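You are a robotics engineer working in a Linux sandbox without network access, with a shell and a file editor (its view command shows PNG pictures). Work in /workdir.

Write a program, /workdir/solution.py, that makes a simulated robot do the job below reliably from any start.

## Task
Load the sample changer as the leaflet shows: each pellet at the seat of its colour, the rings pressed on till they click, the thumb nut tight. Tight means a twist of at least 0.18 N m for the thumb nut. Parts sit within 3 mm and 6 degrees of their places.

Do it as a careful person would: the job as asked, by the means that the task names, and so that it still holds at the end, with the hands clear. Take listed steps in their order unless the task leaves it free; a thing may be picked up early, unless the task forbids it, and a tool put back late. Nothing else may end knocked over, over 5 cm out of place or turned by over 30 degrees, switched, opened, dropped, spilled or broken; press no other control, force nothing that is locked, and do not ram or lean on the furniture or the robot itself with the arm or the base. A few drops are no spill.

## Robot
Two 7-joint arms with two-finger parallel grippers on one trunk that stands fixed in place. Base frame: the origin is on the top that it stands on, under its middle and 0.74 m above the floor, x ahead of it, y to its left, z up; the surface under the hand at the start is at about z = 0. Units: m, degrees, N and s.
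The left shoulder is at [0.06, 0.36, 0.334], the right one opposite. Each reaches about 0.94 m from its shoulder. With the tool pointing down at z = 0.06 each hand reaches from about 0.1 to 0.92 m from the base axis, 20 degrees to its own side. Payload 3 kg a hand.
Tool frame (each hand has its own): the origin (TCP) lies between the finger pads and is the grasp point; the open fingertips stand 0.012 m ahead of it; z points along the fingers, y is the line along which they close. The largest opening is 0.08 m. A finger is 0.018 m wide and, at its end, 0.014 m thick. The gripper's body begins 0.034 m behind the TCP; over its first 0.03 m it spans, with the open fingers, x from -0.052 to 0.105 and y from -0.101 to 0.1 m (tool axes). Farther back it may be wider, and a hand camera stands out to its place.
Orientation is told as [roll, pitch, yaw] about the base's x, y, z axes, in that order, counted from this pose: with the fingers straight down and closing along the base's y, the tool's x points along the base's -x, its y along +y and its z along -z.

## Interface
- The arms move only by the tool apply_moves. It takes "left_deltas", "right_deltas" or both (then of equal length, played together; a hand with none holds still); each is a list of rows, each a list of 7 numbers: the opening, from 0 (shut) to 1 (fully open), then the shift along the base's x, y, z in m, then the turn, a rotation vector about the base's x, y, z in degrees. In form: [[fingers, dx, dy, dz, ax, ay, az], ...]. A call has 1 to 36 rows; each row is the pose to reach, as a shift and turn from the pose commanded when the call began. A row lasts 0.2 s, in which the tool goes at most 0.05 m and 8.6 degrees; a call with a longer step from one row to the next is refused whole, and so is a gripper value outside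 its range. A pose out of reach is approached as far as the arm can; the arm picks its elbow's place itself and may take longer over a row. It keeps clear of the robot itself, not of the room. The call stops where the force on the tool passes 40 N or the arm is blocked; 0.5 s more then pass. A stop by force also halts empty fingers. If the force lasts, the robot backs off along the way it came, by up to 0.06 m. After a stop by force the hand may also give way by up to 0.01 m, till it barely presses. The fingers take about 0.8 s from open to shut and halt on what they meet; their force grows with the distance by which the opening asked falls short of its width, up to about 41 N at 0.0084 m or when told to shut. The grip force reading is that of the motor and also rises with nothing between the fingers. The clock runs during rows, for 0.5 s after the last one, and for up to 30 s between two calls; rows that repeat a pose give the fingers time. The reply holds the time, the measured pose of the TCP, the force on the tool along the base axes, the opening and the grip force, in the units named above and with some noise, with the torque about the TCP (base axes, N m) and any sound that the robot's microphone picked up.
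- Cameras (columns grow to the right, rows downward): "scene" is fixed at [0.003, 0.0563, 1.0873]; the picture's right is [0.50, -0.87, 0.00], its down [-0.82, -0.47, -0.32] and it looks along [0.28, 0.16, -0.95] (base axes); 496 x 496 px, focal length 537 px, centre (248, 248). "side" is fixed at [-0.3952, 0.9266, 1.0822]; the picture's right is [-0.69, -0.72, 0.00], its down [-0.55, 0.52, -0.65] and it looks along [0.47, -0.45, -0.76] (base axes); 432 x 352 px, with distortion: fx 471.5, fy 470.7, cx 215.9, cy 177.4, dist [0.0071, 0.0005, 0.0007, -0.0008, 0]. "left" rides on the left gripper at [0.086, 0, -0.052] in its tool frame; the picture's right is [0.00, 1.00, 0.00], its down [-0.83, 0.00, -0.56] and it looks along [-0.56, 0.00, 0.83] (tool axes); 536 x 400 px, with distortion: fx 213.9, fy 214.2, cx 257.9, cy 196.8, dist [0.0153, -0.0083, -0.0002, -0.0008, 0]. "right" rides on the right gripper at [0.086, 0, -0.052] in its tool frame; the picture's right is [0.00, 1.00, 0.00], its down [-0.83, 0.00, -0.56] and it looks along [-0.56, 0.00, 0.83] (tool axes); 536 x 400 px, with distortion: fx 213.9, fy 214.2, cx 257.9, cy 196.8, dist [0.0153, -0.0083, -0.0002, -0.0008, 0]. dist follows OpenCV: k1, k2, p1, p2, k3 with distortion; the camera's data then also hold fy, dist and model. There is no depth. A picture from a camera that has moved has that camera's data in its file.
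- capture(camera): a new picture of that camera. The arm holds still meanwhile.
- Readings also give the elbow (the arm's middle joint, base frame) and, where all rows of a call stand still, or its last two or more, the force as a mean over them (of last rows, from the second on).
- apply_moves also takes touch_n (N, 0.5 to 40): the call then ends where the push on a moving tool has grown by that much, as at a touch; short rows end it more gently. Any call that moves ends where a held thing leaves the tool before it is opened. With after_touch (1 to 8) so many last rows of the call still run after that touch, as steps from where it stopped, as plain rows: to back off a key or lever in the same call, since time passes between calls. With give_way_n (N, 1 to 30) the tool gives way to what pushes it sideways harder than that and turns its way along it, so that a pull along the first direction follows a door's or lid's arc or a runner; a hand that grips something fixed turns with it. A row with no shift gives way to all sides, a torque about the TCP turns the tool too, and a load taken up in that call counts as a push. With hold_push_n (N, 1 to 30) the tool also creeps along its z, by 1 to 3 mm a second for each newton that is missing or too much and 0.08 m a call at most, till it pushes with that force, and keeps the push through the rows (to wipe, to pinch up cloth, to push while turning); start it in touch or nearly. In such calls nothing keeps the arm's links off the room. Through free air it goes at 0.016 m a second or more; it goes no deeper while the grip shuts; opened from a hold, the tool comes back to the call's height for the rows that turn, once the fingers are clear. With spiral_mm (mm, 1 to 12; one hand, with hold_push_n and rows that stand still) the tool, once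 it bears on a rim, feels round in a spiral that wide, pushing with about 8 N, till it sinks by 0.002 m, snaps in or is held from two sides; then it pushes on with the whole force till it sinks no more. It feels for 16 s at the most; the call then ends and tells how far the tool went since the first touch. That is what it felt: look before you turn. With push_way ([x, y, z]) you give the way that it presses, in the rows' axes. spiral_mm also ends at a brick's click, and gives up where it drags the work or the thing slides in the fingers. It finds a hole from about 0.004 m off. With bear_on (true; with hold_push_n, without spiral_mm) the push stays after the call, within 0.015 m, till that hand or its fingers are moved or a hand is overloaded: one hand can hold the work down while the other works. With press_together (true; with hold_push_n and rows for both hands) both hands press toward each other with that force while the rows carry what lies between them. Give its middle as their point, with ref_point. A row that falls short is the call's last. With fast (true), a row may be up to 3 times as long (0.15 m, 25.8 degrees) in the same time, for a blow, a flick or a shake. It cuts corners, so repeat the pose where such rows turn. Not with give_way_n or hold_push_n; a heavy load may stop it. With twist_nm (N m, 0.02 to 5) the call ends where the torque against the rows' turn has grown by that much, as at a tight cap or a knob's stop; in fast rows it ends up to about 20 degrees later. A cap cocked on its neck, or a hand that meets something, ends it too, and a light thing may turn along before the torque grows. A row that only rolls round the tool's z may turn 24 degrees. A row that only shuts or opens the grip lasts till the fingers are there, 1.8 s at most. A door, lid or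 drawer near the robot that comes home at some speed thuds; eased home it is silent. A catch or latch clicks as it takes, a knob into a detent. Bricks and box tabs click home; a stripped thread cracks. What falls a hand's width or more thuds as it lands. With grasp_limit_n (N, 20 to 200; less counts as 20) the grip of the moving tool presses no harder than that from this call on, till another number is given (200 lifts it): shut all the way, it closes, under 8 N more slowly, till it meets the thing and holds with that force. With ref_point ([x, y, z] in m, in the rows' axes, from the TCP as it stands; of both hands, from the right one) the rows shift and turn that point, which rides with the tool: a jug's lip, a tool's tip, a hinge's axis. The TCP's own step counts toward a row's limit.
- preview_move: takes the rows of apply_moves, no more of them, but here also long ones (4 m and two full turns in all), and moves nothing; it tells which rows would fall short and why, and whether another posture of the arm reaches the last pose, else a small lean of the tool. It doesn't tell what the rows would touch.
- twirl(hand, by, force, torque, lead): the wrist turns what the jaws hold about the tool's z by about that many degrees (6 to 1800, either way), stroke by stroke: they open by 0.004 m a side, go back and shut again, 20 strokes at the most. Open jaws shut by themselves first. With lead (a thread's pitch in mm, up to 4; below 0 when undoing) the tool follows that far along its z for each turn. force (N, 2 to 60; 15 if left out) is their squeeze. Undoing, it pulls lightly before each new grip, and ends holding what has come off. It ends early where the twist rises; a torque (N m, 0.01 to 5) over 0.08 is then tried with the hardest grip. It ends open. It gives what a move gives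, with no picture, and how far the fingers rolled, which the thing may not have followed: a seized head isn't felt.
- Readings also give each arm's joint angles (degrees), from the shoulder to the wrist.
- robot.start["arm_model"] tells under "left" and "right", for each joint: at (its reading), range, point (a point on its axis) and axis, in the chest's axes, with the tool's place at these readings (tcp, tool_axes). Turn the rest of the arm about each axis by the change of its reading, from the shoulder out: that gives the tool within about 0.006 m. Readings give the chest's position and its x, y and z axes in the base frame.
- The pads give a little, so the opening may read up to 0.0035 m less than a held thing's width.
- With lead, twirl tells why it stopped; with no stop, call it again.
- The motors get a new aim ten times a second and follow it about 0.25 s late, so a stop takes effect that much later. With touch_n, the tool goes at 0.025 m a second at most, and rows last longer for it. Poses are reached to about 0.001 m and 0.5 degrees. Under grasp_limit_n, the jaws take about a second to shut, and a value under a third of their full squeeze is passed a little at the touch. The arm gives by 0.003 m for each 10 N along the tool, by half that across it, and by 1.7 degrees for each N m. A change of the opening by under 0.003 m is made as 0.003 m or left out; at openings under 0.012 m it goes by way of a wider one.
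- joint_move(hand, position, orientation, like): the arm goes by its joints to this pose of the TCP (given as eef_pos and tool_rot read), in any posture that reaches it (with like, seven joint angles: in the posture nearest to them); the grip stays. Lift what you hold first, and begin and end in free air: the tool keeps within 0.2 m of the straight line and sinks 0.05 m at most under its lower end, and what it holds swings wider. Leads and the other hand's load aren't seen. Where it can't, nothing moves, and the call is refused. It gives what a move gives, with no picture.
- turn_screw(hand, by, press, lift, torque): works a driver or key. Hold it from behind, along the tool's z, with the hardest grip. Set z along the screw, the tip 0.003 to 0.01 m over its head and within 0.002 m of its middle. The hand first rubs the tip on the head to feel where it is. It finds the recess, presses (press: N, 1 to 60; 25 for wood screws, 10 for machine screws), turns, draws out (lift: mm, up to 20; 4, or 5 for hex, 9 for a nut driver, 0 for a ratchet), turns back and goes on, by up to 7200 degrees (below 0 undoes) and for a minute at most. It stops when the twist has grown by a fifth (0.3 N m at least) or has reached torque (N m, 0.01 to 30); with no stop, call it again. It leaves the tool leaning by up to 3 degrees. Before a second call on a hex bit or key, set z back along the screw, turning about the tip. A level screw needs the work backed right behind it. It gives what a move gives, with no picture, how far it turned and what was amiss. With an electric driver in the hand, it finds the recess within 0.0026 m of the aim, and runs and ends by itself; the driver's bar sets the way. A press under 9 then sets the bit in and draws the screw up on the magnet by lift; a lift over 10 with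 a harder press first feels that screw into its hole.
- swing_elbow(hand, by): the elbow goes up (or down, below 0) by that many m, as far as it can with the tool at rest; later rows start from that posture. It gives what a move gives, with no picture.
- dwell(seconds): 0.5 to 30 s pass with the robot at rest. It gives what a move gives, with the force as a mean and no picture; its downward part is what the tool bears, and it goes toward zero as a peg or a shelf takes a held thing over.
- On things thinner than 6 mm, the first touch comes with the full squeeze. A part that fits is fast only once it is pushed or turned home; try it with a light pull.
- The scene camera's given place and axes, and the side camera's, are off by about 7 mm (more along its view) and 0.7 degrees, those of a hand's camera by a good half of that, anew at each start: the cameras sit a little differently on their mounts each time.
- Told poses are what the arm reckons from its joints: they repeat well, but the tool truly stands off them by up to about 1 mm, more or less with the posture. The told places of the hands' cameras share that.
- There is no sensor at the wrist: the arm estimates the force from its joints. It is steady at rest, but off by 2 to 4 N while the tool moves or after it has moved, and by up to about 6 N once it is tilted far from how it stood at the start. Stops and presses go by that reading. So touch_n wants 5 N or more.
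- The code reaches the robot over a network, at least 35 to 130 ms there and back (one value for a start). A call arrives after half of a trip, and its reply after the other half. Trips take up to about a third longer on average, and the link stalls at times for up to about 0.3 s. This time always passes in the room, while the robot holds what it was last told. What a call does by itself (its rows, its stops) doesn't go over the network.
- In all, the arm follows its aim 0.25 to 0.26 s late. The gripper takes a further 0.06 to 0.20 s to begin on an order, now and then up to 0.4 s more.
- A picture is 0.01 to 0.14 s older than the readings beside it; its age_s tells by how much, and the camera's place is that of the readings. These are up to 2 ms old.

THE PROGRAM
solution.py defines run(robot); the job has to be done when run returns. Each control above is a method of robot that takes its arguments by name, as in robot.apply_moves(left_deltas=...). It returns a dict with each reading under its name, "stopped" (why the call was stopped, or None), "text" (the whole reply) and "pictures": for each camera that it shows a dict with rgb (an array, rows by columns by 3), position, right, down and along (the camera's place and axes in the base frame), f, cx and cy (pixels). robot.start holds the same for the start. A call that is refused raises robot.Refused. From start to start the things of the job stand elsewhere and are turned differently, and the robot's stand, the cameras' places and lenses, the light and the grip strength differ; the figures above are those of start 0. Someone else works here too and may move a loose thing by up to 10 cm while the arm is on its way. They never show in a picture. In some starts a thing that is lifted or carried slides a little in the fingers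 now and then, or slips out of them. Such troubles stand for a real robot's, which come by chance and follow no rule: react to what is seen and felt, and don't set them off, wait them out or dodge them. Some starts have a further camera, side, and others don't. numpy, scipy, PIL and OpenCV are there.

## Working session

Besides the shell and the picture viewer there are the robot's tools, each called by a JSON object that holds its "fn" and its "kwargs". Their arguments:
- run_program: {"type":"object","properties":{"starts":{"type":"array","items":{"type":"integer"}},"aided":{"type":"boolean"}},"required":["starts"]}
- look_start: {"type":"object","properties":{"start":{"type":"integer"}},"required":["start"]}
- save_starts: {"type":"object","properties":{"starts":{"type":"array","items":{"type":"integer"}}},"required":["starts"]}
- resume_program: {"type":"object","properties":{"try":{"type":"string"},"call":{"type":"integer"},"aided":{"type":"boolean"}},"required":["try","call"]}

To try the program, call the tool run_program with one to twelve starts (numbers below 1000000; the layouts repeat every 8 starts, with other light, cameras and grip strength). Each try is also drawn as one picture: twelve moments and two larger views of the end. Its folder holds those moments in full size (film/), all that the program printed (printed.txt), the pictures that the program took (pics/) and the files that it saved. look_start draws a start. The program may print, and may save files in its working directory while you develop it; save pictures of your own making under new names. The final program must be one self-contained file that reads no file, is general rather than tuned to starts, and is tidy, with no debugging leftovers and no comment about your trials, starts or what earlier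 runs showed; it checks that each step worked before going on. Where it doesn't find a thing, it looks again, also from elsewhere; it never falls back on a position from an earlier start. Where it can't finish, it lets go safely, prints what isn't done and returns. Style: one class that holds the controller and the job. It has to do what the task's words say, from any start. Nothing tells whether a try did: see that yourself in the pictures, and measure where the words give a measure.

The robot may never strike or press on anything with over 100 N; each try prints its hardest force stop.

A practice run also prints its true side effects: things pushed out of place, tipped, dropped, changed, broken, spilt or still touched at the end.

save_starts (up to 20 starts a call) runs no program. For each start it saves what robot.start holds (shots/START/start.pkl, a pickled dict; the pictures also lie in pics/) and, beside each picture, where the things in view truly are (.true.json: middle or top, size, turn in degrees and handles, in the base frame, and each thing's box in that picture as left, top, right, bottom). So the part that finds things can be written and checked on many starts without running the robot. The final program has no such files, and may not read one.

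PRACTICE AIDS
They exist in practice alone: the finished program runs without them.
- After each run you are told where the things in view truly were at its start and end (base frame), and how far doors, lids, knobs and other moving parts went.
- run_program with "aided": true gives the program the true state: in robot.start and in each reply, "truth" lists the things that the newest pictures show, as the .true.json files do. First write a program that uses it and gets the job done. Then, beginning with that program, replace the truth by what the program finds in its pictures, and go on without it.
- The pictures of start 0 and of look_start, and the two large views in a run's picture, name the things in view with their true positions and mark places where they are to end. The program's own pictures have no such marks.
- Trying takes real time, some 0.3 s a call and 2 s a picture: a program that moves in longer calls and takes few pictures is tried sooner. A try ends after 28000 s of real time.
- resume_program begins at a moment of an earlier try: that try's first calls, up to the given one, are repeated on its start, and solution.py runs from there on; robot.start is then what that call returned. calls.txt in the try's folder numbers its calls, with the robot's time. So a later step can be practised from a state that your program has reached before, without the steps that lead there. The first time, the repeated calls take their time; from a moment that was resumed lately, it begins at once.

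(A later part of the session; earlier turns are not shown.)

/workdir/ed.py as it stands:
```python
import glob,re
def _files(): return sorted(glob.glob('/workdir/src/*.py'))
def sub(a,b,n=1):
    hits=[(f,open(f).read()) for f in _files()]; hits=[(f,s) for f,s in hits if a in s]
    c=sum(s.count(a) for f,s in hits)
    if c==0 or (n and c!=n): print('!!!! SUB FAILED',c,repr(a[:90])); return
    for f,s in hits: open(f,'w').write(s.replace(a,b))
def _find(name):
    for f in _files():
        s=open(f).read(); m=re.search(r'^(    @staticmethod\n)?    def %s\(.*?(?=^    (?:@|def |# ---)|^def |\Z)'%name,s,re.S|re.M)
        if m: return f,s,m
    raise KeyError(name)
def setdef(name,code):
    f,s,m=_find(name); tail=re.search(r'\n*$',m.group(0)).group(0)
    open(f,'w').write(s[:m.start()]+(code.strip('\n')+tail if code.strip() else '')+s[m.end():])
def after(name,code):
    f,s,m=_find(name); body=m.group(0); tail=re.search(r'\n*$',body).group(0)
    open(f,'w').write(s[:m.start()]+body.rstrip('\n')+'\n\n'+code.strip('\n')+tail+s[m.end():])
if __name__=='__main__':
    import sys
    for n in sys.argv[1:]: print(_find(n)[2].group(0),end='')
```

```bash
cd /workdir && ls && wc -l src/* && python ed.py rescue holds_for ways_to_stray recover track_down
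```

```text
__pycache__
ba.py
ba2.py
build.py
chk.py
chk2.py
dev0.py
devtail.py
dims.py
e1.py
e10.py
e11.py
e12.py
e13.py
e14.py
e15.py
e16.py
e17.py
e2.py
e3.py
e4.py
e5.py
e6.py
e7.py
e8.py
e9.py
ed.py
fake.py
geo.py
hist.py
k0.py
kt.py
kt2.py
lg.sh
lib.py
m1.py
m2.py
m3.py
m4.py
mis.py
mk_grips.py
mk_takes.py
mont.py
off.py
p1.py
pics
pp.py
probe_guard.py
rp.py
rt.sh
runs
shots
show.py
solution.py
src
st1.py
start0
t1.py
t10.py
t11.py
t12.py
t13.py
t14.py
t15.py
t16.py
t17.py
t18.py
t19.py
t2.py
t20.py
t21.py
t22.py
t23.py
t24.py
t25.py
t26.py
t27.py
t28.py
t29.py
t3.py
t30.py
t31.py
t32.py
t33.py
t34.py
t35.py
t4.py
t5.py
t6.py
t7.py
t8.py
t9.py
t_ch.py
t_d2.py
t_det.py
t_dim.py
t_grip.py
t_leaf.py
t_plan.py
t_plan2.py
t_pole.py
t_room.py
t_route.py
t_stat.py
t_tab.py
t_takes.py
tmp
topview.py
truth.py
v1.py
vw.py
    67 src/a_const.py
    44 src/a_head.py
    44 src/a_init.py
   100 src/b_kin.py
   243 src/c_view.py
   391 src/d_find.py
   141 src/d_stray.py
   276 src/e_plan.py
   271 src/f_move.py
   639 src/g_job.py
  2216 total
    def rescue(self, lost, stray, views, site):
        """Picks up a part that lies on the changer or has fallen over."""
        kind = lost.kind
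        plans = [(hold, *self.cheapest({name: self.ways_to_stray(arm, stray, hold) for name, arm in self.arms.items()}))
                 for hold in self.holds_for(stray)]
        hold, arm, ways = min(plans, key=lambda plan: plan[2].cost.min(initial=np.inf))
        self.set_fingers(arm, hold.width + 0.011)
        self.go(arm, ways)
        top, start = arm.pos.copy(), arm.q
        lost.place = self.settle_on(views + [self.unexplained(self.look(arm.name))], kind, stray.lie).lie[:3]
        arrived = self.come_down(arm, lost.place + hold.offset, arm.rot)
        if arrived:
            self.set_fingers(arm, 0)
        if abs(arm.width - hold.width + 0.001) > 0.004:
            if arrived and stray.score < SHAPES[kind].least:
                lost.duds = np.vstack([lost.duds, lost.place])
            self.shun(arm, start)
            self.set_fingers(arm, hold.width + 0.011)
            self.reach(arm, top)
            raise RuntimeError(f"the stray {kind} wasn't caught")
        middle, axis = (each @ arm.rot @ TOOL_DOWN for each in (lost.place - arm.pos, hold.axis))
        lean = 0.0 if hold.by_faces else np.arctan2(axis[0], axis[2])
        grip = np.r_[middle * [1, 0, 1] - self.turn("y", lean) @ UP * SHAPES[kind].height / 2, lean]
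        self.missing.pop(0)
        arm.held = Bag(kind=kind, colour=lost.colour, grip=grip, width=hold.width, site=site, tries=0, stray=hold)
        self.reach(arm, top, within=0.005, step=0.015)

    def holds_for(self, stray):
        """How a stray part can be held: round its wall, with its top toward an axis, or else by its two faces."""
        shape = SHAPES[stray.kind]
        holds = [Bag(axis=axis, width=2 * shape.radius, by_faces=False,
                     offset=axis * (shape.grasp - shape.height / 2) * (axis[2] > -0.4))
                 for axis in [stray.axis] + [-stray.axis] * (stray.kind in EITHER_WAY_UP)]
        holds.append(Bag(axis=stray.axis, width=shape.height, by_faces=True, offset=0.6 * shape.radius * UP))
        for hold in holds:
            hold.offset[2] = max(hold.offset[2], stray.base + LOWEST_TCP - stray.lie[2])
        return holds

    def ways_to_stray(self, arm, stray, hold):
        """The approaches that suit a hold; those are cheap after which the part can be stood upright."""
        found = []
        for lean in (LEANS[0], -0.7, -0.35, 0.0, 0.27, LEANS[1]):
            ways = self.approaches(arm, stray.lie[:3] + hold.offset, np.r_[0, 0, 0, lean], hold.width + 0.011,
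                                   PICK_RISE, slant=True)
            ahead, across, up = (hold.axis @ self.tool_pose(arm, ways.bottom)[1] @ TOOL_DOWN).T
            askew = np.hypot(ahead, up) if hold.by_faces else abs(across)
            beyond = 2.2 if hold.by_faces else abs(np.arctan2(ahead, up) - np.arctan2(ahead, up).clip(*LEANS))
            ways.cost += 12 * askew + 8 * beyond + 2 * abs(lean)
            found.append([each[askew < 0.3] for each in (ways.top, ways.bottom, ways.cost)])
        top, bottom, cost = map(np.concatenate, zip(*found))
        return Bag(top=top, bottom=bottom, cost=cost)

    def recover(self):
        """Deals with a lost part as it lies: in a place of its own, upright on the table, or any other way."""
        lost = self.missing[0]
        kind, (stray, views) = lost.kind, self.track_down(lost)
        sites = [site for site in self.open_sites(kind) if self.belongs(lost, site)]
        foot = stray.lie[:3] - SHAPES[kind].height / 2 * stray.axis
        if stray.tilt < 0.25 and foot[2] < CARD_TOP + 0.003:
            self.missing.pop(0)
            return self.parts.append(Bag(kind=kind, colour=lost.colour, foot=foot, score=0.2, missed=0, error=0.001))
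        for site in sites if stray.tilt < 0.12 else []:
            miss = foot - self.place_of(kind, site)
            if np.linalg.norm(miss[:2]) < 0.0025 and miss[2] < {"ring": 0.006, "nut": 0.011}.get(kind, 0.002):
                self.missing.pop(0)
                self.sites[site].append(kind)
                self.inspect(views[-1].whole, kind, site)
                return self.press_ring(site) if kind == "ring" else None
        self.rescue(lost, stray, views, (sites or self.sites_of(kind))[0])

    def track_down(self, lost):
        """How a lost part lies, and the views that show it: looks closely where it was lost, then all over."""
        place, views = lost.place, []
        for _ in range(16):
            view = self.look_elsewhere() if place is None else self.look_at(place, views)
            self.follow_changer(view)
            self.unseen *= 1 - self.chances(view)
            views.append(self.unexplained(view))
            views[-1].guesses = self.guess_lies(views[-1], lost)
            stray = self.find_stray(views, lost.kind) if place is None or len(views) > 1 else None
            if stray and (place is None or np.linalg.norm(stray.lie[:2] - place[:2]) > 0.05):
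                place, views = stray.lie[:3], views[-1:] * (place is not None)
            elif stray and (len(views) == 3 or stray.score > SHAPES[lost.kind].least + 0.15):
                return stray, views
            elif place is None or len(views) == 3:
                if place is not None and place is not lost.place:
                    lost.duds = np.vstack([lost.duds, place])
                place, views = None, []
        self.missing.pop(0)
        raise RuntimeError(f"the lost {lost.kind} isn't to be seen")
```

```bash
cd /workdir && cat src/a_head.py src/a_const.py src/a_init.py src/f_move.py
```

```text
"""Loads the sample changer: cups, pellets, snap rings, spacer, dust cover, thumb nut.

Lengths are in m and angles in radians unless a name or the robot's interface says degrees.
"""
from types import SimpleNamespace as Bag

import cv2
import numpy as np
from scipy.ndimage import maximum_filter
from scipy.optimize import least_squares, linear_sum_assignment
from scipy.spatial.distance import cdist
from scipy.spatial.transform import Rotation

HANDS = ("left", "right")
UP = np.array([0.0, 0.0, 1.0])
TOOL_DOWN = np.diag([-1.0, 1.0, -1.0])

# The right arm stretched straight up, seen from its shoulder; the left arm is its mirror image.
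JOINT_AXES = "zyzyzyz"
UPPER_ARM, ELBOW_OFFSET, FOREARM = 0.316, 0.0825, 0.384
JOINT_POINTS = np.array([[0, 0, 0], [0, 0, 0], [0, 0, UPPER_ARM], [ELBOW_OFFSET, 0, UPPER_ARM],
                         [0, 0, 0.7], [0, 0, 0.7], [-0.088, 0, 0.7]])
TOOL_POINT = np.array([-0.088, 0.0, 0.907])
# Balls that enclose the links: link, x, y, z, radius.
ARM_BALLS = np.array([
    [0, 0, 0, -0.16, 0.062], [0, 0, -0.01, -0.105, 0.064], [0, 0, -0.04, -0.05, 0.064],
    [0, 0, -0.025, 0, 0.06], [0, 0, -0.075, 0, 0.06],
    [1, 0, 0.025, 0, 0.06], [1, 0, 0.075, 0, 0.06], [1, 0, 0.04, 0.05, 0.064],
    [1, 0, 0.01, 0.105, 0.064], [1, 0, 0, 0.16, 0.062],
    [2, 0, 0, 0.215, 0.062], [2, 0.025, 0.015, 0.26, 0.063], [2, 0.055, 0.035, 0.29, 0.06],
    [2, 0.0825, 0.06, 0.316, 0.057], [2, 0.0825, 0, 0.316, 0.062],
    [3, 0.0825, -0.06, 0.316, 0.057], [3, 0.05, -0.035, 0.348, 0.06], [3, 0.015, -0.01, 0.39, 0.063],
    [4, 0, 0, 0.445, 0.062], [4, 0, 0.015, 0.495, 0.06], [4, 0, 0.055, 0.54, 0.047],
    [4, 0, 0.08, 0.59, 0.044], [4, 0, 0.085, 0.64, 0.046], [4, 0, 0.08, 0.7, 0.055],
    [4, 0, 0.035, 0.7, 0.056],
    [5, 0, -0.008, 0.7, 0.056], [5, -0.045, -0.005, 0.695, 0.056], [5, -0.088, 0, 0.655, 0.052],
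    [5, -0.088, 0, 0.715, 0.051]])
# Balls that enclose the gripper and its camera, in the tool frame: x, y, z, radius.
HAND_BALLS = np.array(
    [[0, 0, -0.135, 0.05], [0, 0.06, -0.118, 0.038], [0, -0.06, -0.118, 0.038],
     [-0.043, 0, -0.072, 0.02], [-0.043, 0, -0.092, 0.02], [0.055, 0, -0.073, 0.018], [0.09, 0, -0.06, 0.023]]
    + [[0, y, -0.082, 0.036] for y in np.linspace(-0.075, 0.075, 6)]
    + [[0, y, -0.053, 0.022] for y in np.linspace(-0.083, 0.083, 9)])
ELBOW_BALL, WRIST_BALL = 10, 23
# Balls for one finger, with y counted from its pad: a coarse set to plan with, a close one to mask pictures.
FINGER_BALLS = np.array([[0, 0.007, 0.002, 0.0115], [0, 0.01, -0.012, 0.013], [0, 0.02, -0.027, 0.017]])
FINGER_OUTLINE = np.array(
    [[x, 0.0075, z, 0.009] for x in (-0.004, 0.004) for z in (0.007, -0.002, -0.009)]
    + [[x, y, z, 0.012] for x in (-0.004, 0.004) for y, z in ((0.014, -0.017), (0.022, -0.027), (0.03, -0.036))])
# The stand between the arms with its mast, and the foot of an arm as seen from below its shoulder.
STAND_BALLS = np.array(
    [[0, 0, 0, 0.052], [0, 0, 0.026, 0.053], [0, 0, 0.05, 0.046], [0, 0, 0.075, 0.033], [-0.076, 0, 0.103, 0.03]]
    + [[x, y, 0.095, 0.017] for x in np.linspace(-0.088, 0.064, 9) for y in (-0.013, 0.013)]
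    + [[-0.207 * (z - 0.1), 0, z, 0.021] for z in np.arange(0.11, 0.86, 0.02)] + [[-0.13, 0, 0.93, 0.09]])
FOOT_BALLS = np.array([[0, 0, z, max(0.064, 0.075 - 0.11 * z)] for z in np.arange(0, 0.34, 0.033)]
                      + [[x, y, 0.02, 0.066] for x in (-0.05, -0.095) for y in (-0.035, 0.035)]
                      + [[-0.06, 0, 0.06, 0.07]])
# The robot by itself keeps a wider berth: these balls round a hand stay out of those round either arm's foot.
HAND_BERTH = np.array(
    [[0, y, -0.0476, 0.0272] for y in np.linspace(-0.0816, 0.0816, 7)] + [[0.088, 0, -0.0726, 0.028]]
    + [[x, 0, z, 0.0563] for x, z in ((-0.0036, -0.06), (0.002, -0.1), (0.0025, -0.15))]
    + [[0, side * y, z, size] for side in (1, -1) for y, z, size in ((0.0645, -0.116, 0.038), (0.046, -0.0025, 0.024))])
FOOT_BERTH = np.array([[x, 0, z, 0.102] for x, z in ((0, 0.076), (0, 0.127), (-0.05, 0.07), (-0.09, 0.05))])

TABLE_SIZE = (0.85, 1.36)
TABLE_TINT = 0.33
LEAFLET_SIZE = (0.42, 0.148, 0.262)
EDGE_FLOOR = 0.2

PLATE_RADIUS, PLATE_TOP, SEAT_TOP, STUD_TOP = 0.09, 0.0303, 0.035, 0.091
SEAT_CIRCLE, SEAT_INNER, SEAT_OUTER = 0.061, 0.0203, 0.0255
HUES = {"red": 3, "yellow": 48, "green": 135, "blue": 215, "purple": 283}
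# The parts in the leaflet's order, each as it stands: its size, the height of the grasp point, the heights of
# its foot when in place and where it can first meet a rim, a radius at which its top shows its colour, the height
# of its wall, the least match that counts, and the rims that show from above and from below: radius, height,
# and the side that shows (0 all, 1 near, -1 far).
SHAPES = {
    "cup": Bag(radius=0.02, height=0.02, grasp=0.0185, rest=0.0303, entry=SEAT_TOP, face=0.007, wall=0.014,
               least=0.5, rims=[(0.0175, 0.0197, 0), (0.01345, 0.0196, 0), (0.01345, 0.016, -1), (0.0173, 0.014, 1),
                                (0.0199, 0.0141, 1), (0.0198, 0.0007, 1)],
               under=[(0.0198, 0.0003, 0), (0.0199, 0.0138, 1), (0.0175, 0.0195, 1)]),
    "pellet": Bag(radius=0.013, height=0.012, grasp=0.0175, rest=0.0463, entry=0.0503, face=0.007, wall=0.012,
                  least=0.75, rims=[(0.0127, 0.0116, -1), (0.0127, 0.0003, 1)],
                  under=[(0.0127, 0.0004, -1), (0.0127, 0.0117, 1)]),
    "ring": Bag(radius=0.021, height=0.017, grasp=0.016, rest=0.0435, entry=0.0503, face=0.0158, wall=0.017,
                least=0.66, rims=[(0.02095, 0.0169, 0), (0.0104, 0.0169, 0), (0.021, 0.0006, 1)],
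                under=[(0.021, 0.0002, 0), (0.0185, 0.0002, 0), (0.0104, 0.016, 0), (0.021, 0.0164, 1)]),
    "spacer": Bag(radius=0.011, height=0.034, grasp=0.032, rest=0.0303, entry=STUD_TOP, face=0.008, wall=0.034,
                  least=0.6, rims=[(0.0109, 0.034, 0), (0.00425, 0.0334, 0), (0.011, 0.0008, 1)],
                  under=[(0.0109, 0, 0), (0.00425, 0.0006, 0), (0.011, 0.0332, 1)]),
    "cover": Bag(radius=0.0158, height=0.018, grasp=0.018, rest=0.0643, entry=STUD_TOP, face=0.0105, wall=0.018,
                 least=0.6, rims=[(0.01575, 0.018, 0), (0.0045, 0.018, 0), (0.0158, 0.004, 1)],
                 under=[(0.0045, 0, 0), (0.088, 0, 0)]),
    "nut": Bag(radius=0.015, height=0.019, grasp=0.016, rest=0.0823, entry=STUD_TOP, face=0.007, wall=0.016,
               least=0.7, rims=[(0.0129, 0.019, 0), (0.0147, 0.0005, 1)],
               under=[(0.0147, 0.0003, 0), (0.0147, 0.016, 1)])}
EITHER_WAY_UP = ("pellet", "spacer")
SEATS, STUD = range(5), 5
COVER_RADIUS, CARD_TOP = 0.088, 0.006

# The least room that an arm leaves to the wall, the leaflet, the stand, the other arm and the links near a shoulder.
WALL_MARGIN, LEAFLET_MARGIN, STAND_MARGIN, ARM_MARGIN, BODY_MARGIN = 0.04, 0.015, 0.005, 0.02, 0.011
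FULL_OPENING, PICK_RISE, TOUCH_FORCE = 0.08, 0.055, 8
# How far a held part may lean in the hand and still be stood upright, and the least height of the TCP for that.
LEANS, LOWEST_TCP = np.radians([-54, 29]), 0.0185
SNAP_FORCE, THREAD_PITCH = 32, 0.00125
STUD_GRIP, STUD_OPENING, SLIDE_FORCE = np.array([0, 0, -0.074, 0]), 0.03, 30
# The twist for the nut keeps below what the pads can pass on with the grip that they have.
LEAST_TWIST, MOST_TWIST, TWIST_PER_SQUEEZE = 0.22, 0.3, 0.0088
PATIENCE = 45
JOINT_WEIGHTS = np.array([1, 1, 0.8, 0.8, 0.5, 0.5, 0.25])


class SampleChangerJob:
    """Controller and job."""

    def __init__(self, robot):
        self.robot = robot
        self.gains = {}
        self.table = self.leaflet = self.changer = None
        self.cells = self.unseen = self.bare = None
        self.random = np.random.default_rng(0)
        self.parts, self.missing, self.disturbed = [], [], False
        self.hemmed, self.slid = None, np.zeros(3)
        self.sites = [[] for _ in range(6)]
        self.tight = False
        self.clicks = 0
        start = robot.start
        self.arms = {}
        for name in HANDS:
            model = start["arm_model"][name]
            limits = np.radians(model["range"])
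            shoulder = np.array(model["point"][0]) + start["chest position"]
            self.arms[name] = Bag(name=name, mirror=np.array([1, -1 if name == "left" else 1, 1.0]),
                                  shoulder=shoulder, low=limits[:, 0], high=limits[:, 1],
                                  foot=FOOT_BALLS + [shoulder[0], shoulder[1], 0, 0],
                                  calibration=np.zeros(6), calibrated=False, held=None, fingers=1.0,
                                  stations=None, lens=None, shunned=np.zeros((0, 7)))
        self.read(start)
        for arm in self.arms.values():
            picture = start["pictures"][arm.name]
            arm.mount_pos = arm.rot.T @ (np.array(picture["position"]) - arm.pos)
            arm.mount_rot = arm.rot.T @ self.camera_axes(picture)

    def read(self, reply):
        """Takes over the readings of a reply."""
        for name, arm in self.arms.items():
            if name + "_eef_pos" in reply:
                arm.pos = np.array(reply[name + "_eef_pos"], float)
                arm.rot = Rotation.from_euler("xyz", reply[name + "_tool_rot"], degrees=True).as_matrix() @ TOOL_DOWN
                arm.q = np.radians(reply[name + "_joint angles"])
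                arm.width = reply[name + "_gripper_width"]
                arm.squeeze = reply[name + "_grasp_force"]
        self.clicks += "snap" in str(reply.get("heard"))
        return reply

    # ---------------------------------------------------------------- moving

    def move(self, arm, pos=None, rot=None, step=0.03, **options):
        """Takes the tool along a straight line, in rows of about a step at the most; gives the reply."""
        shift = np.zeros(3) if pos is None else pos - arm.pos
        turn = np.zeros(3) if rot is None else Rotation.from_matrix(rot @ arm.rot.T).as_rotvec(degrees=True)
        count = min(int(max(np.linalg.norm(shift) / step, np.linalg.norm(turn) / 6)) + 1, 36)
        rows = np.c_[np.full(count, arm.fingers), np.outer(np.arange(1, count + 1) / count, np.r_[shift, turn])]
        reply = self.read(self.robot.apply_moves(**{arm.name + "_deltas": rows.tolist()}, **options))
        self.check_hold(arm, reply)
        return reply

    def reach(self, arm, pos, rot=None, within=0.002, **options):
        """Moves the tool to a place and makes up for what it falls short; tells whether it is there."""
        for _ in range(3):
            stopped = self.move(arm, pos, rot, **options)["stopped"]
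            if stopped or np.linalg.norm(arm.pos - pos) < within:
                break
        return np.linalg.norm(arm.pos - pos) < max(within, 0.002)

    def set_fingers(self, arm, width):
        arm.fingers = min(width / FULL_OPENING, 1.0)
        self.move(arm)

    def check_hold(self, arm, reply):
        """Raises if the part has left the fingers, and marks where to look for it."""
        if arm.held and (arm.width < arm.held.width - 0.008 or "left the" in str(reply["stopped"])):
            held, arm.held = arm.held, None
            self.miss(held.kind, held.colour, arm.pos)
            raise RuntimeError(f"the {held.kind} slipped out of the fingers")

    def travel(self, arm, goals, costs):
        """Brings an arm by joint moves to one of some postures, a cheap one if it can; tells whether it got there."""
        picked = []
        costs = costs + 0.5 * self.distances(goals, arm.q[None])[:, 0]
        for i in np.argsort(costs):
            if len(picked) < 16 and (self.distances(goals[i:i + 1], goals[picked]) > 0.25).all():
                picked.append(i)
        goals, costs = goals[picked], 2 * costs[picked] - self.distances(goals[picked], arm.q[None])[:, 0]
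        for _ in range(3 if picked else 0):
            good = costs < costs[0] + 3
            path = (self.route(arm, goals[good], costs[good], 0.35 if arm.held else 0.7, 14)
                    or self.route(arm, goals, costs, 1.0, 50))
            if path is None:
                return False
            legs = []
            for first, second in zip([arm.q] + path, path):
                count = 1 + int((abs(second - first) / np.r_[[0.7] * 6, 2.2]).max())
                legs += list(np.linspace(first, second, count + 1)[1:])
            if all(self.swing(arm, q) for q in legs):
                return True
            costs = costs + 4 * (self.distances(goals, path[-1][None])[:, 0] < 0.3)
            goals, costs = goals[np.argsort(costs)], np.sort(costs)
        return False

    def swing(self, arm, q):
        """One joint move, or rows along the same way if that is refused; tells whether it ended as asked."""
        pos, rot = self.tool_pose(arm, q[None])
        angles = Rotation.from_matrix(rot[0] @ TOOL_DOWN).as_euler("xyz", degrees=True)
        try:
            reply, leeway = self.robot.joint_move(hand=arm.name, position=pos[0].tolist(), orientation=angles.tolist(),
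                                                  like=np.degrees(q).tolist()), 0.2
        except self.robot.Refused:
            count = min(2 + int(abs(q - arm.q).sum() / 0.07), 36)
            places, turns = self.tool_pose(arm, np.linspace(arm.q, q, count + 1)[1:])
            turns = Rotation.from_matrix(turns @ arm.rot.T).as_rotvec(degrees=True)
            rows = np.c_[np.full(count, arm.fingers), places - arm.pos, turns]
            reply, leeway = self.robot.apply_moves(**{arm.name + "_deltas": rows.tolist()}), 0.45
        self.check_hold(arm, self.read(reply))
        return not reply["stopped"] and abs(arm.q - q).max() < leeway and np.linalg.norm(arm.pos - pos[0]) < 0.012

    def free_stations(self, arm, lowest):
        q = self.stations(arm)
        q = q[self.tool_pose(arm, q)[0][:, 2] > lowest]
        spare, gap = self.gaps(arm, q, FULL_OPENING, arm.held)
        return q[(spare > 0.025) & (gap > 0.03) & (self.distances(q, arm.shunned) > 0.3).all(1)]

    def make_way(self, arm, needed):
        """Sends the other arm to wait high up, away from the changer and from some postures that this one needs."""
        idle = self.other(arm)
        q = np.vstack([idle.q, self.free_stations(idle, 0.26)])
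        centres, radii = self.balls(idle, q)
        busy = np.linspace(arm.shoulder, np.r_[self.changer.pose[:2], 0.15], 5)
        busy = np.vstack([busy, busy + 0.3 * UP, np.linspace(arm.shoulder, [0, 0, 0.3], 3)])
        room = self.ball_gap(centres[:, ELBOW_BALL:], radii[ELBOW_BALL:], busy, 0)
        own, sizes = self.body(arm, needed, FULL_OPENING, arm.held)
        spare = self.ball_gap(centres, self.padded(radii), own.reshape(-1, 3), np.tile(sizes, len(needed)))
        costs = 25 * (0.3 - room).clip(0) + 200 * (0.04 - spare).clip(0) + 0.5 * self.strain(idle, q)
        if costs[0] > costs.min() + 1.5 or spare[0] < min(0.015, spare.max() - 0.005):
            self.travel(idle, q[1:], costs[1:])

    def go(self, arm, ways):
        """Brings an arm to the upper end of one of the best of some approaches."""
        idle = self.other(arm)
        costs = ways.cost + 0.5 * self.distances(ways.top, arm.q[None])[:, 0]
        for attempt in range(3 if len(costs) else 0):
            best = costs.argmin()
            ends = np.array([ways.top[best], ways.bottom[best]])
            sweep = np.vstack([np.linspace(arm.q, ends[0], 6), ends[1]])
            if attempt or self.arm_gap(idle, *self.body(arm, sweep, FULL_OPENING, arm.held)).min() < 0.04:
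                self.make_way(arm, ends)
            clear = np.minimum(*(self.arm_gap(idle, *self.body(arm, q, arm.width, arm.held))
                                 for q in (ways.top, ways.bottom))) > 0
            if self.travel(arm, ways.top[clear], ways.cost[clear]):
                return
            costs += 5 * (self.distances(ways.top, ends[:1])[:, 0] < 0.6)
        self.shun(arm, ways.top[np.argsort(ways.cost)[:6]])
        raise RuntimeError(f"the {arm.name} arm finds no free way")

    # ---------------------------------------------------------------- looking

    def look(self, camera):
        if camera in HANDS:
            self.check_hold(self.arms[camera], self.read(self.robot.dwell(seconds=0.5)))
        return self.make_view(camera, self.robot.capture(camera=camera)["pictures"][camera])

    def suspect(self, place):
        """Marks the table round a place as worth a new look."""
        apart = np.linalg.norm(self.cells[:, :2] - place[:2], axis=1)
        self.unseen = 0.1 * self.unseen + np.exp(-(apart / 0.11) ** 2) + 0.02 * np.exp(-apart / 0.3)

    def miss(self, kind, colour, place):
        """Notes that a part has gone astray near a place."""
        self.missing.append(Bag(kind=kind, colour=colour, place=place.copy(), duds=np.zeros((0, 3))))
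        self.disturbed |= np.linalg.norm(place[:2] - self.changer.pose[:2]) < PLATE_RADIUS + 0.04
        self.suspect(place)

    def prospect(self, arm, q):
        """The chances that the hand's camera would have in a posture."""
        pos, rot = self.tool_pose(arm, q[None])
        view = Bag(**vars(arm.lens), tool_pos=pos[0], tool_rot=rot[0])
        self.pose_camera(view, arm.calibration)
        posts = [[0, 0, 0.04, 0.9]] + [[*each.shoulder[:2], 0.08, 0.42] for each in self.arms.values()]
        return self.chances(view) * ~self.screened(view.pos, self.cells, posts)

    def look_elsewhere(self, lowest=0.15):
        """Takes a hand's camera to where it shows the most of what is unseen; gives the view."""
        options = []
        for arm in self.arms.values():
            q = self.free_stations(arm, lowest)[:250]
            gains = np.array([self.prospect(arm, each) @ self.unseen for each in q])
            away = self.distances(q, arm.q[None])[:, 0]
            gains *= self.random.uniform(0.85, 1, len(q)) * (away > 0.2) / (1 + 0.15 * away)
            options += [(gains[i], arm, q[i]) for i in np.argsort(-gains)[:3]]
        for _, arm, q in sorted(options, key=lambda option: -option[0]):
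            if self.travel(arm, q[None], np.zeros(1)):
                self.unseen *= 1 - 0.4 * self.prospect(arm, q)
                return self.look(arm.name)
            self.shun(arm, q)
        raise RuntimeError("no camera can be brought to a new place")

    def survey(self):
        """Finds the wall, the leaflet, the changer and the loose parts."""
        pictures = self.robot.start["pictures"]
        views = [self.make_view(name, picture) for name, picture in pictures.items()]
        self.find_wall(views)
        for view in views:
            if view.name in HANDS:
                arm = self.arms[view.name]
                arm.lens = Bag(name=view.name, focal=view.focal, centre=view.centre, dist=view.dist,
                               clear=np.ones_like(view.clear))
                self.reach(arm, np.r_[arm.pos[:2], max(arm.pos[2], 0.34)], within=0.01)
        sightings = []
        for count in range(18):
            views.append(self.look_elsewhere(0.33))
            self.unseen *= 1 - self.chances(views[-1])
            sightings.append(self.spot_changer(views[-1]))
            if count % 3 == 2:
                views += [self.look(name) for name in pictures if name not in HANDS]
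                sightings.append(self.spot_changer(views[-1]))
            if count >= 5 and any(sightings):
                self.find_leaflet(views)
                if self.leaflet is not None:
                    break
        else:
            raise RuntimeError("the leaflet or the changer isn't to be seen")
        self.changer = max(filter(None, sightings), key=lambda seen: seen.support)
        self.find_wall(views)
        for view in sorted(views, key=lambda view: view.name in HANDS):
            self.take_stock(view)
        for arm in self.arms.values():
            self.attempt(self.calibrate_hand, arm)
        for _ in range(3):
            if all(sum(part.kind == kind for part in self.parts) >= len(self.sites_of(kind)) for kind in SHAPES):
                break
            self.take_stock(self.look_elsewhere())

    def viewpoints(self, arm, place, earlier=()):
        """Postures from which the hand's camera shows a place and its surroundings, as approaches with no way down.

        Those cost more that are like some earlier views.
        """
        offsets = np.vstack([np.zeros(3), self.circle(0.04, 0, 5)[0], self.circle(0.08, 0.02, 7)[0]])
        centre = np.r_[place[:2], 0]
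        spots = np.vstack([centre + offsets + z * UP for z in (0.145, 0.19)])
        q = np.vstack([self.rolled(arm, self.postures(arm, spot, TOOL_DOWN, 0.6), 25) for spot in spots])
        ways = self.descents(arm, q, np.zeros(3), FULL_OPENING, arm.held)
        if len(ways.top):
            pos, rot = self.tool_pose(arm, ways.top)
            ahead, aside = np.einsum("nj,njk->kn", centre - pos, rot)[:2] * [[-1], [1]]
            ways.cost += (np.hypot(ahead + 0.015, 0.7 * aside) / 0.05) ** 2
            ways.cost += 5 * (self.gaps(arm, ways.top, FULL_OPENING, arm.held, working=True)[1] < 0.025)
            for view in earlier:
                ways.cost += 4 * np.exp(3 * (rot[:, :, 0] @ view.tool_rot[:, 0] - 1))
                ways.cost += 1.5 * np.exp(-(np.linalg.norm(pos - view.tool_pos, axis=1) / 0.04) ** 2)
        return ways

    def cheapest(self, options):
        """Of the approaches that each arm has, by its name, the arm and the approaches that suit best."""
        def cost(arm):
            ways = options[arm.name]
            return (ways.cost + 0.5 * self.distances(ways.top, arm.q[None])[:, 0]).min(initial=np.inf)

        arm = min(self.arms.values(), key=cost)
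        return arm, options[arm.name]

    def look_at(self, place, earlier=()):
        """Takes a hand's camera close to a place, on another side than in some earlier views; gives the view."""
        arm, ways = self.cheapest({name: self.viewpoints(arm, place, earlier) for name, arm in self.arms.items()})
        if not len(ways.cost):
            self.suspect(place)
            return self.look_elsewhere()
        if not arm.held:
            self.set_fingers(arm, FULL_OPENING)
        self.go(arm, ways)
        return self.look(arm.name)

    def calibrate_hand(self, arm):
        """Looks at the changer from four sides to learn how the camera sits on this hand."""
        views, given = [], arm.calibration
        for _ in range(12):
            self.go(arm, self.viewpoints(arm, self.changer.pose, views))
            before, view = self.changer.pose, self.look(arm.name)
            if not self.follow_changer(view):
                self.search_changer(arm)
                continue
            view.seats = self.image_of_changer(view, self.changer.pose, self.seat_centres() + SEAT_TOP * UP)
            moved = np.linalg.norm(self.changer.pose[:2] - before[:2]) > 0.03
            views = [view] if moved else views[-3:] + [view]
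            if len(views) == 4:
                pose = self.calibrate(arm, views, self.changer.pose)
                checks = [self.fit_changer(view, pose) for view in views]
                if all(support > 0.5 and np.linalg.norm(fit[:2] - pose[:2]) < 0.001 for fit, support in checks):
                    self.changer.pose, arm.calibrated = pose, True
                    return self.take_stock(view)
                arm.calibration = given
        raise RuntimeError(f"the {arm.name} hand's camera doesn't show the changer well")

    def follow_changer(self, view, within=0.15):
        """Measures the changer anew; tells whether the view shows it."""
        pose, support = self.fit_changer(view, np.r_[self.changer.pose[:3], 0])
        if support < 0.55 or not self.arms[view.name].calibrated:
            seen = self.spot_changer(view, self.changer.pose, within)
            if seen is not None and seen.support > support - 0.1:
                seen.pose[2] += seen.colours.index(self.changer.colours[0]) * 2 * np.pi / 5
                pose, support = self.fit_changer(view, seen.pose)
        if support > 0.4:
            self.changer.pose = pose
        return support > 0.4

    def search_changer(self, arm):
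        """Looks for the changer from elsewhere, when it doesn't show from where this arm is."""
        self.shun(arm, arm.q)
        self.suspect(self.changer.pose)
        for _ in range(8):
            view = self.look_elsewhere(0.25)
            if self.follow_changer(view, 0.4):
                return
            self.unseen *= 1 - self.chances(view)
        raise RuntimeError("the changer isn't to be seen")
```

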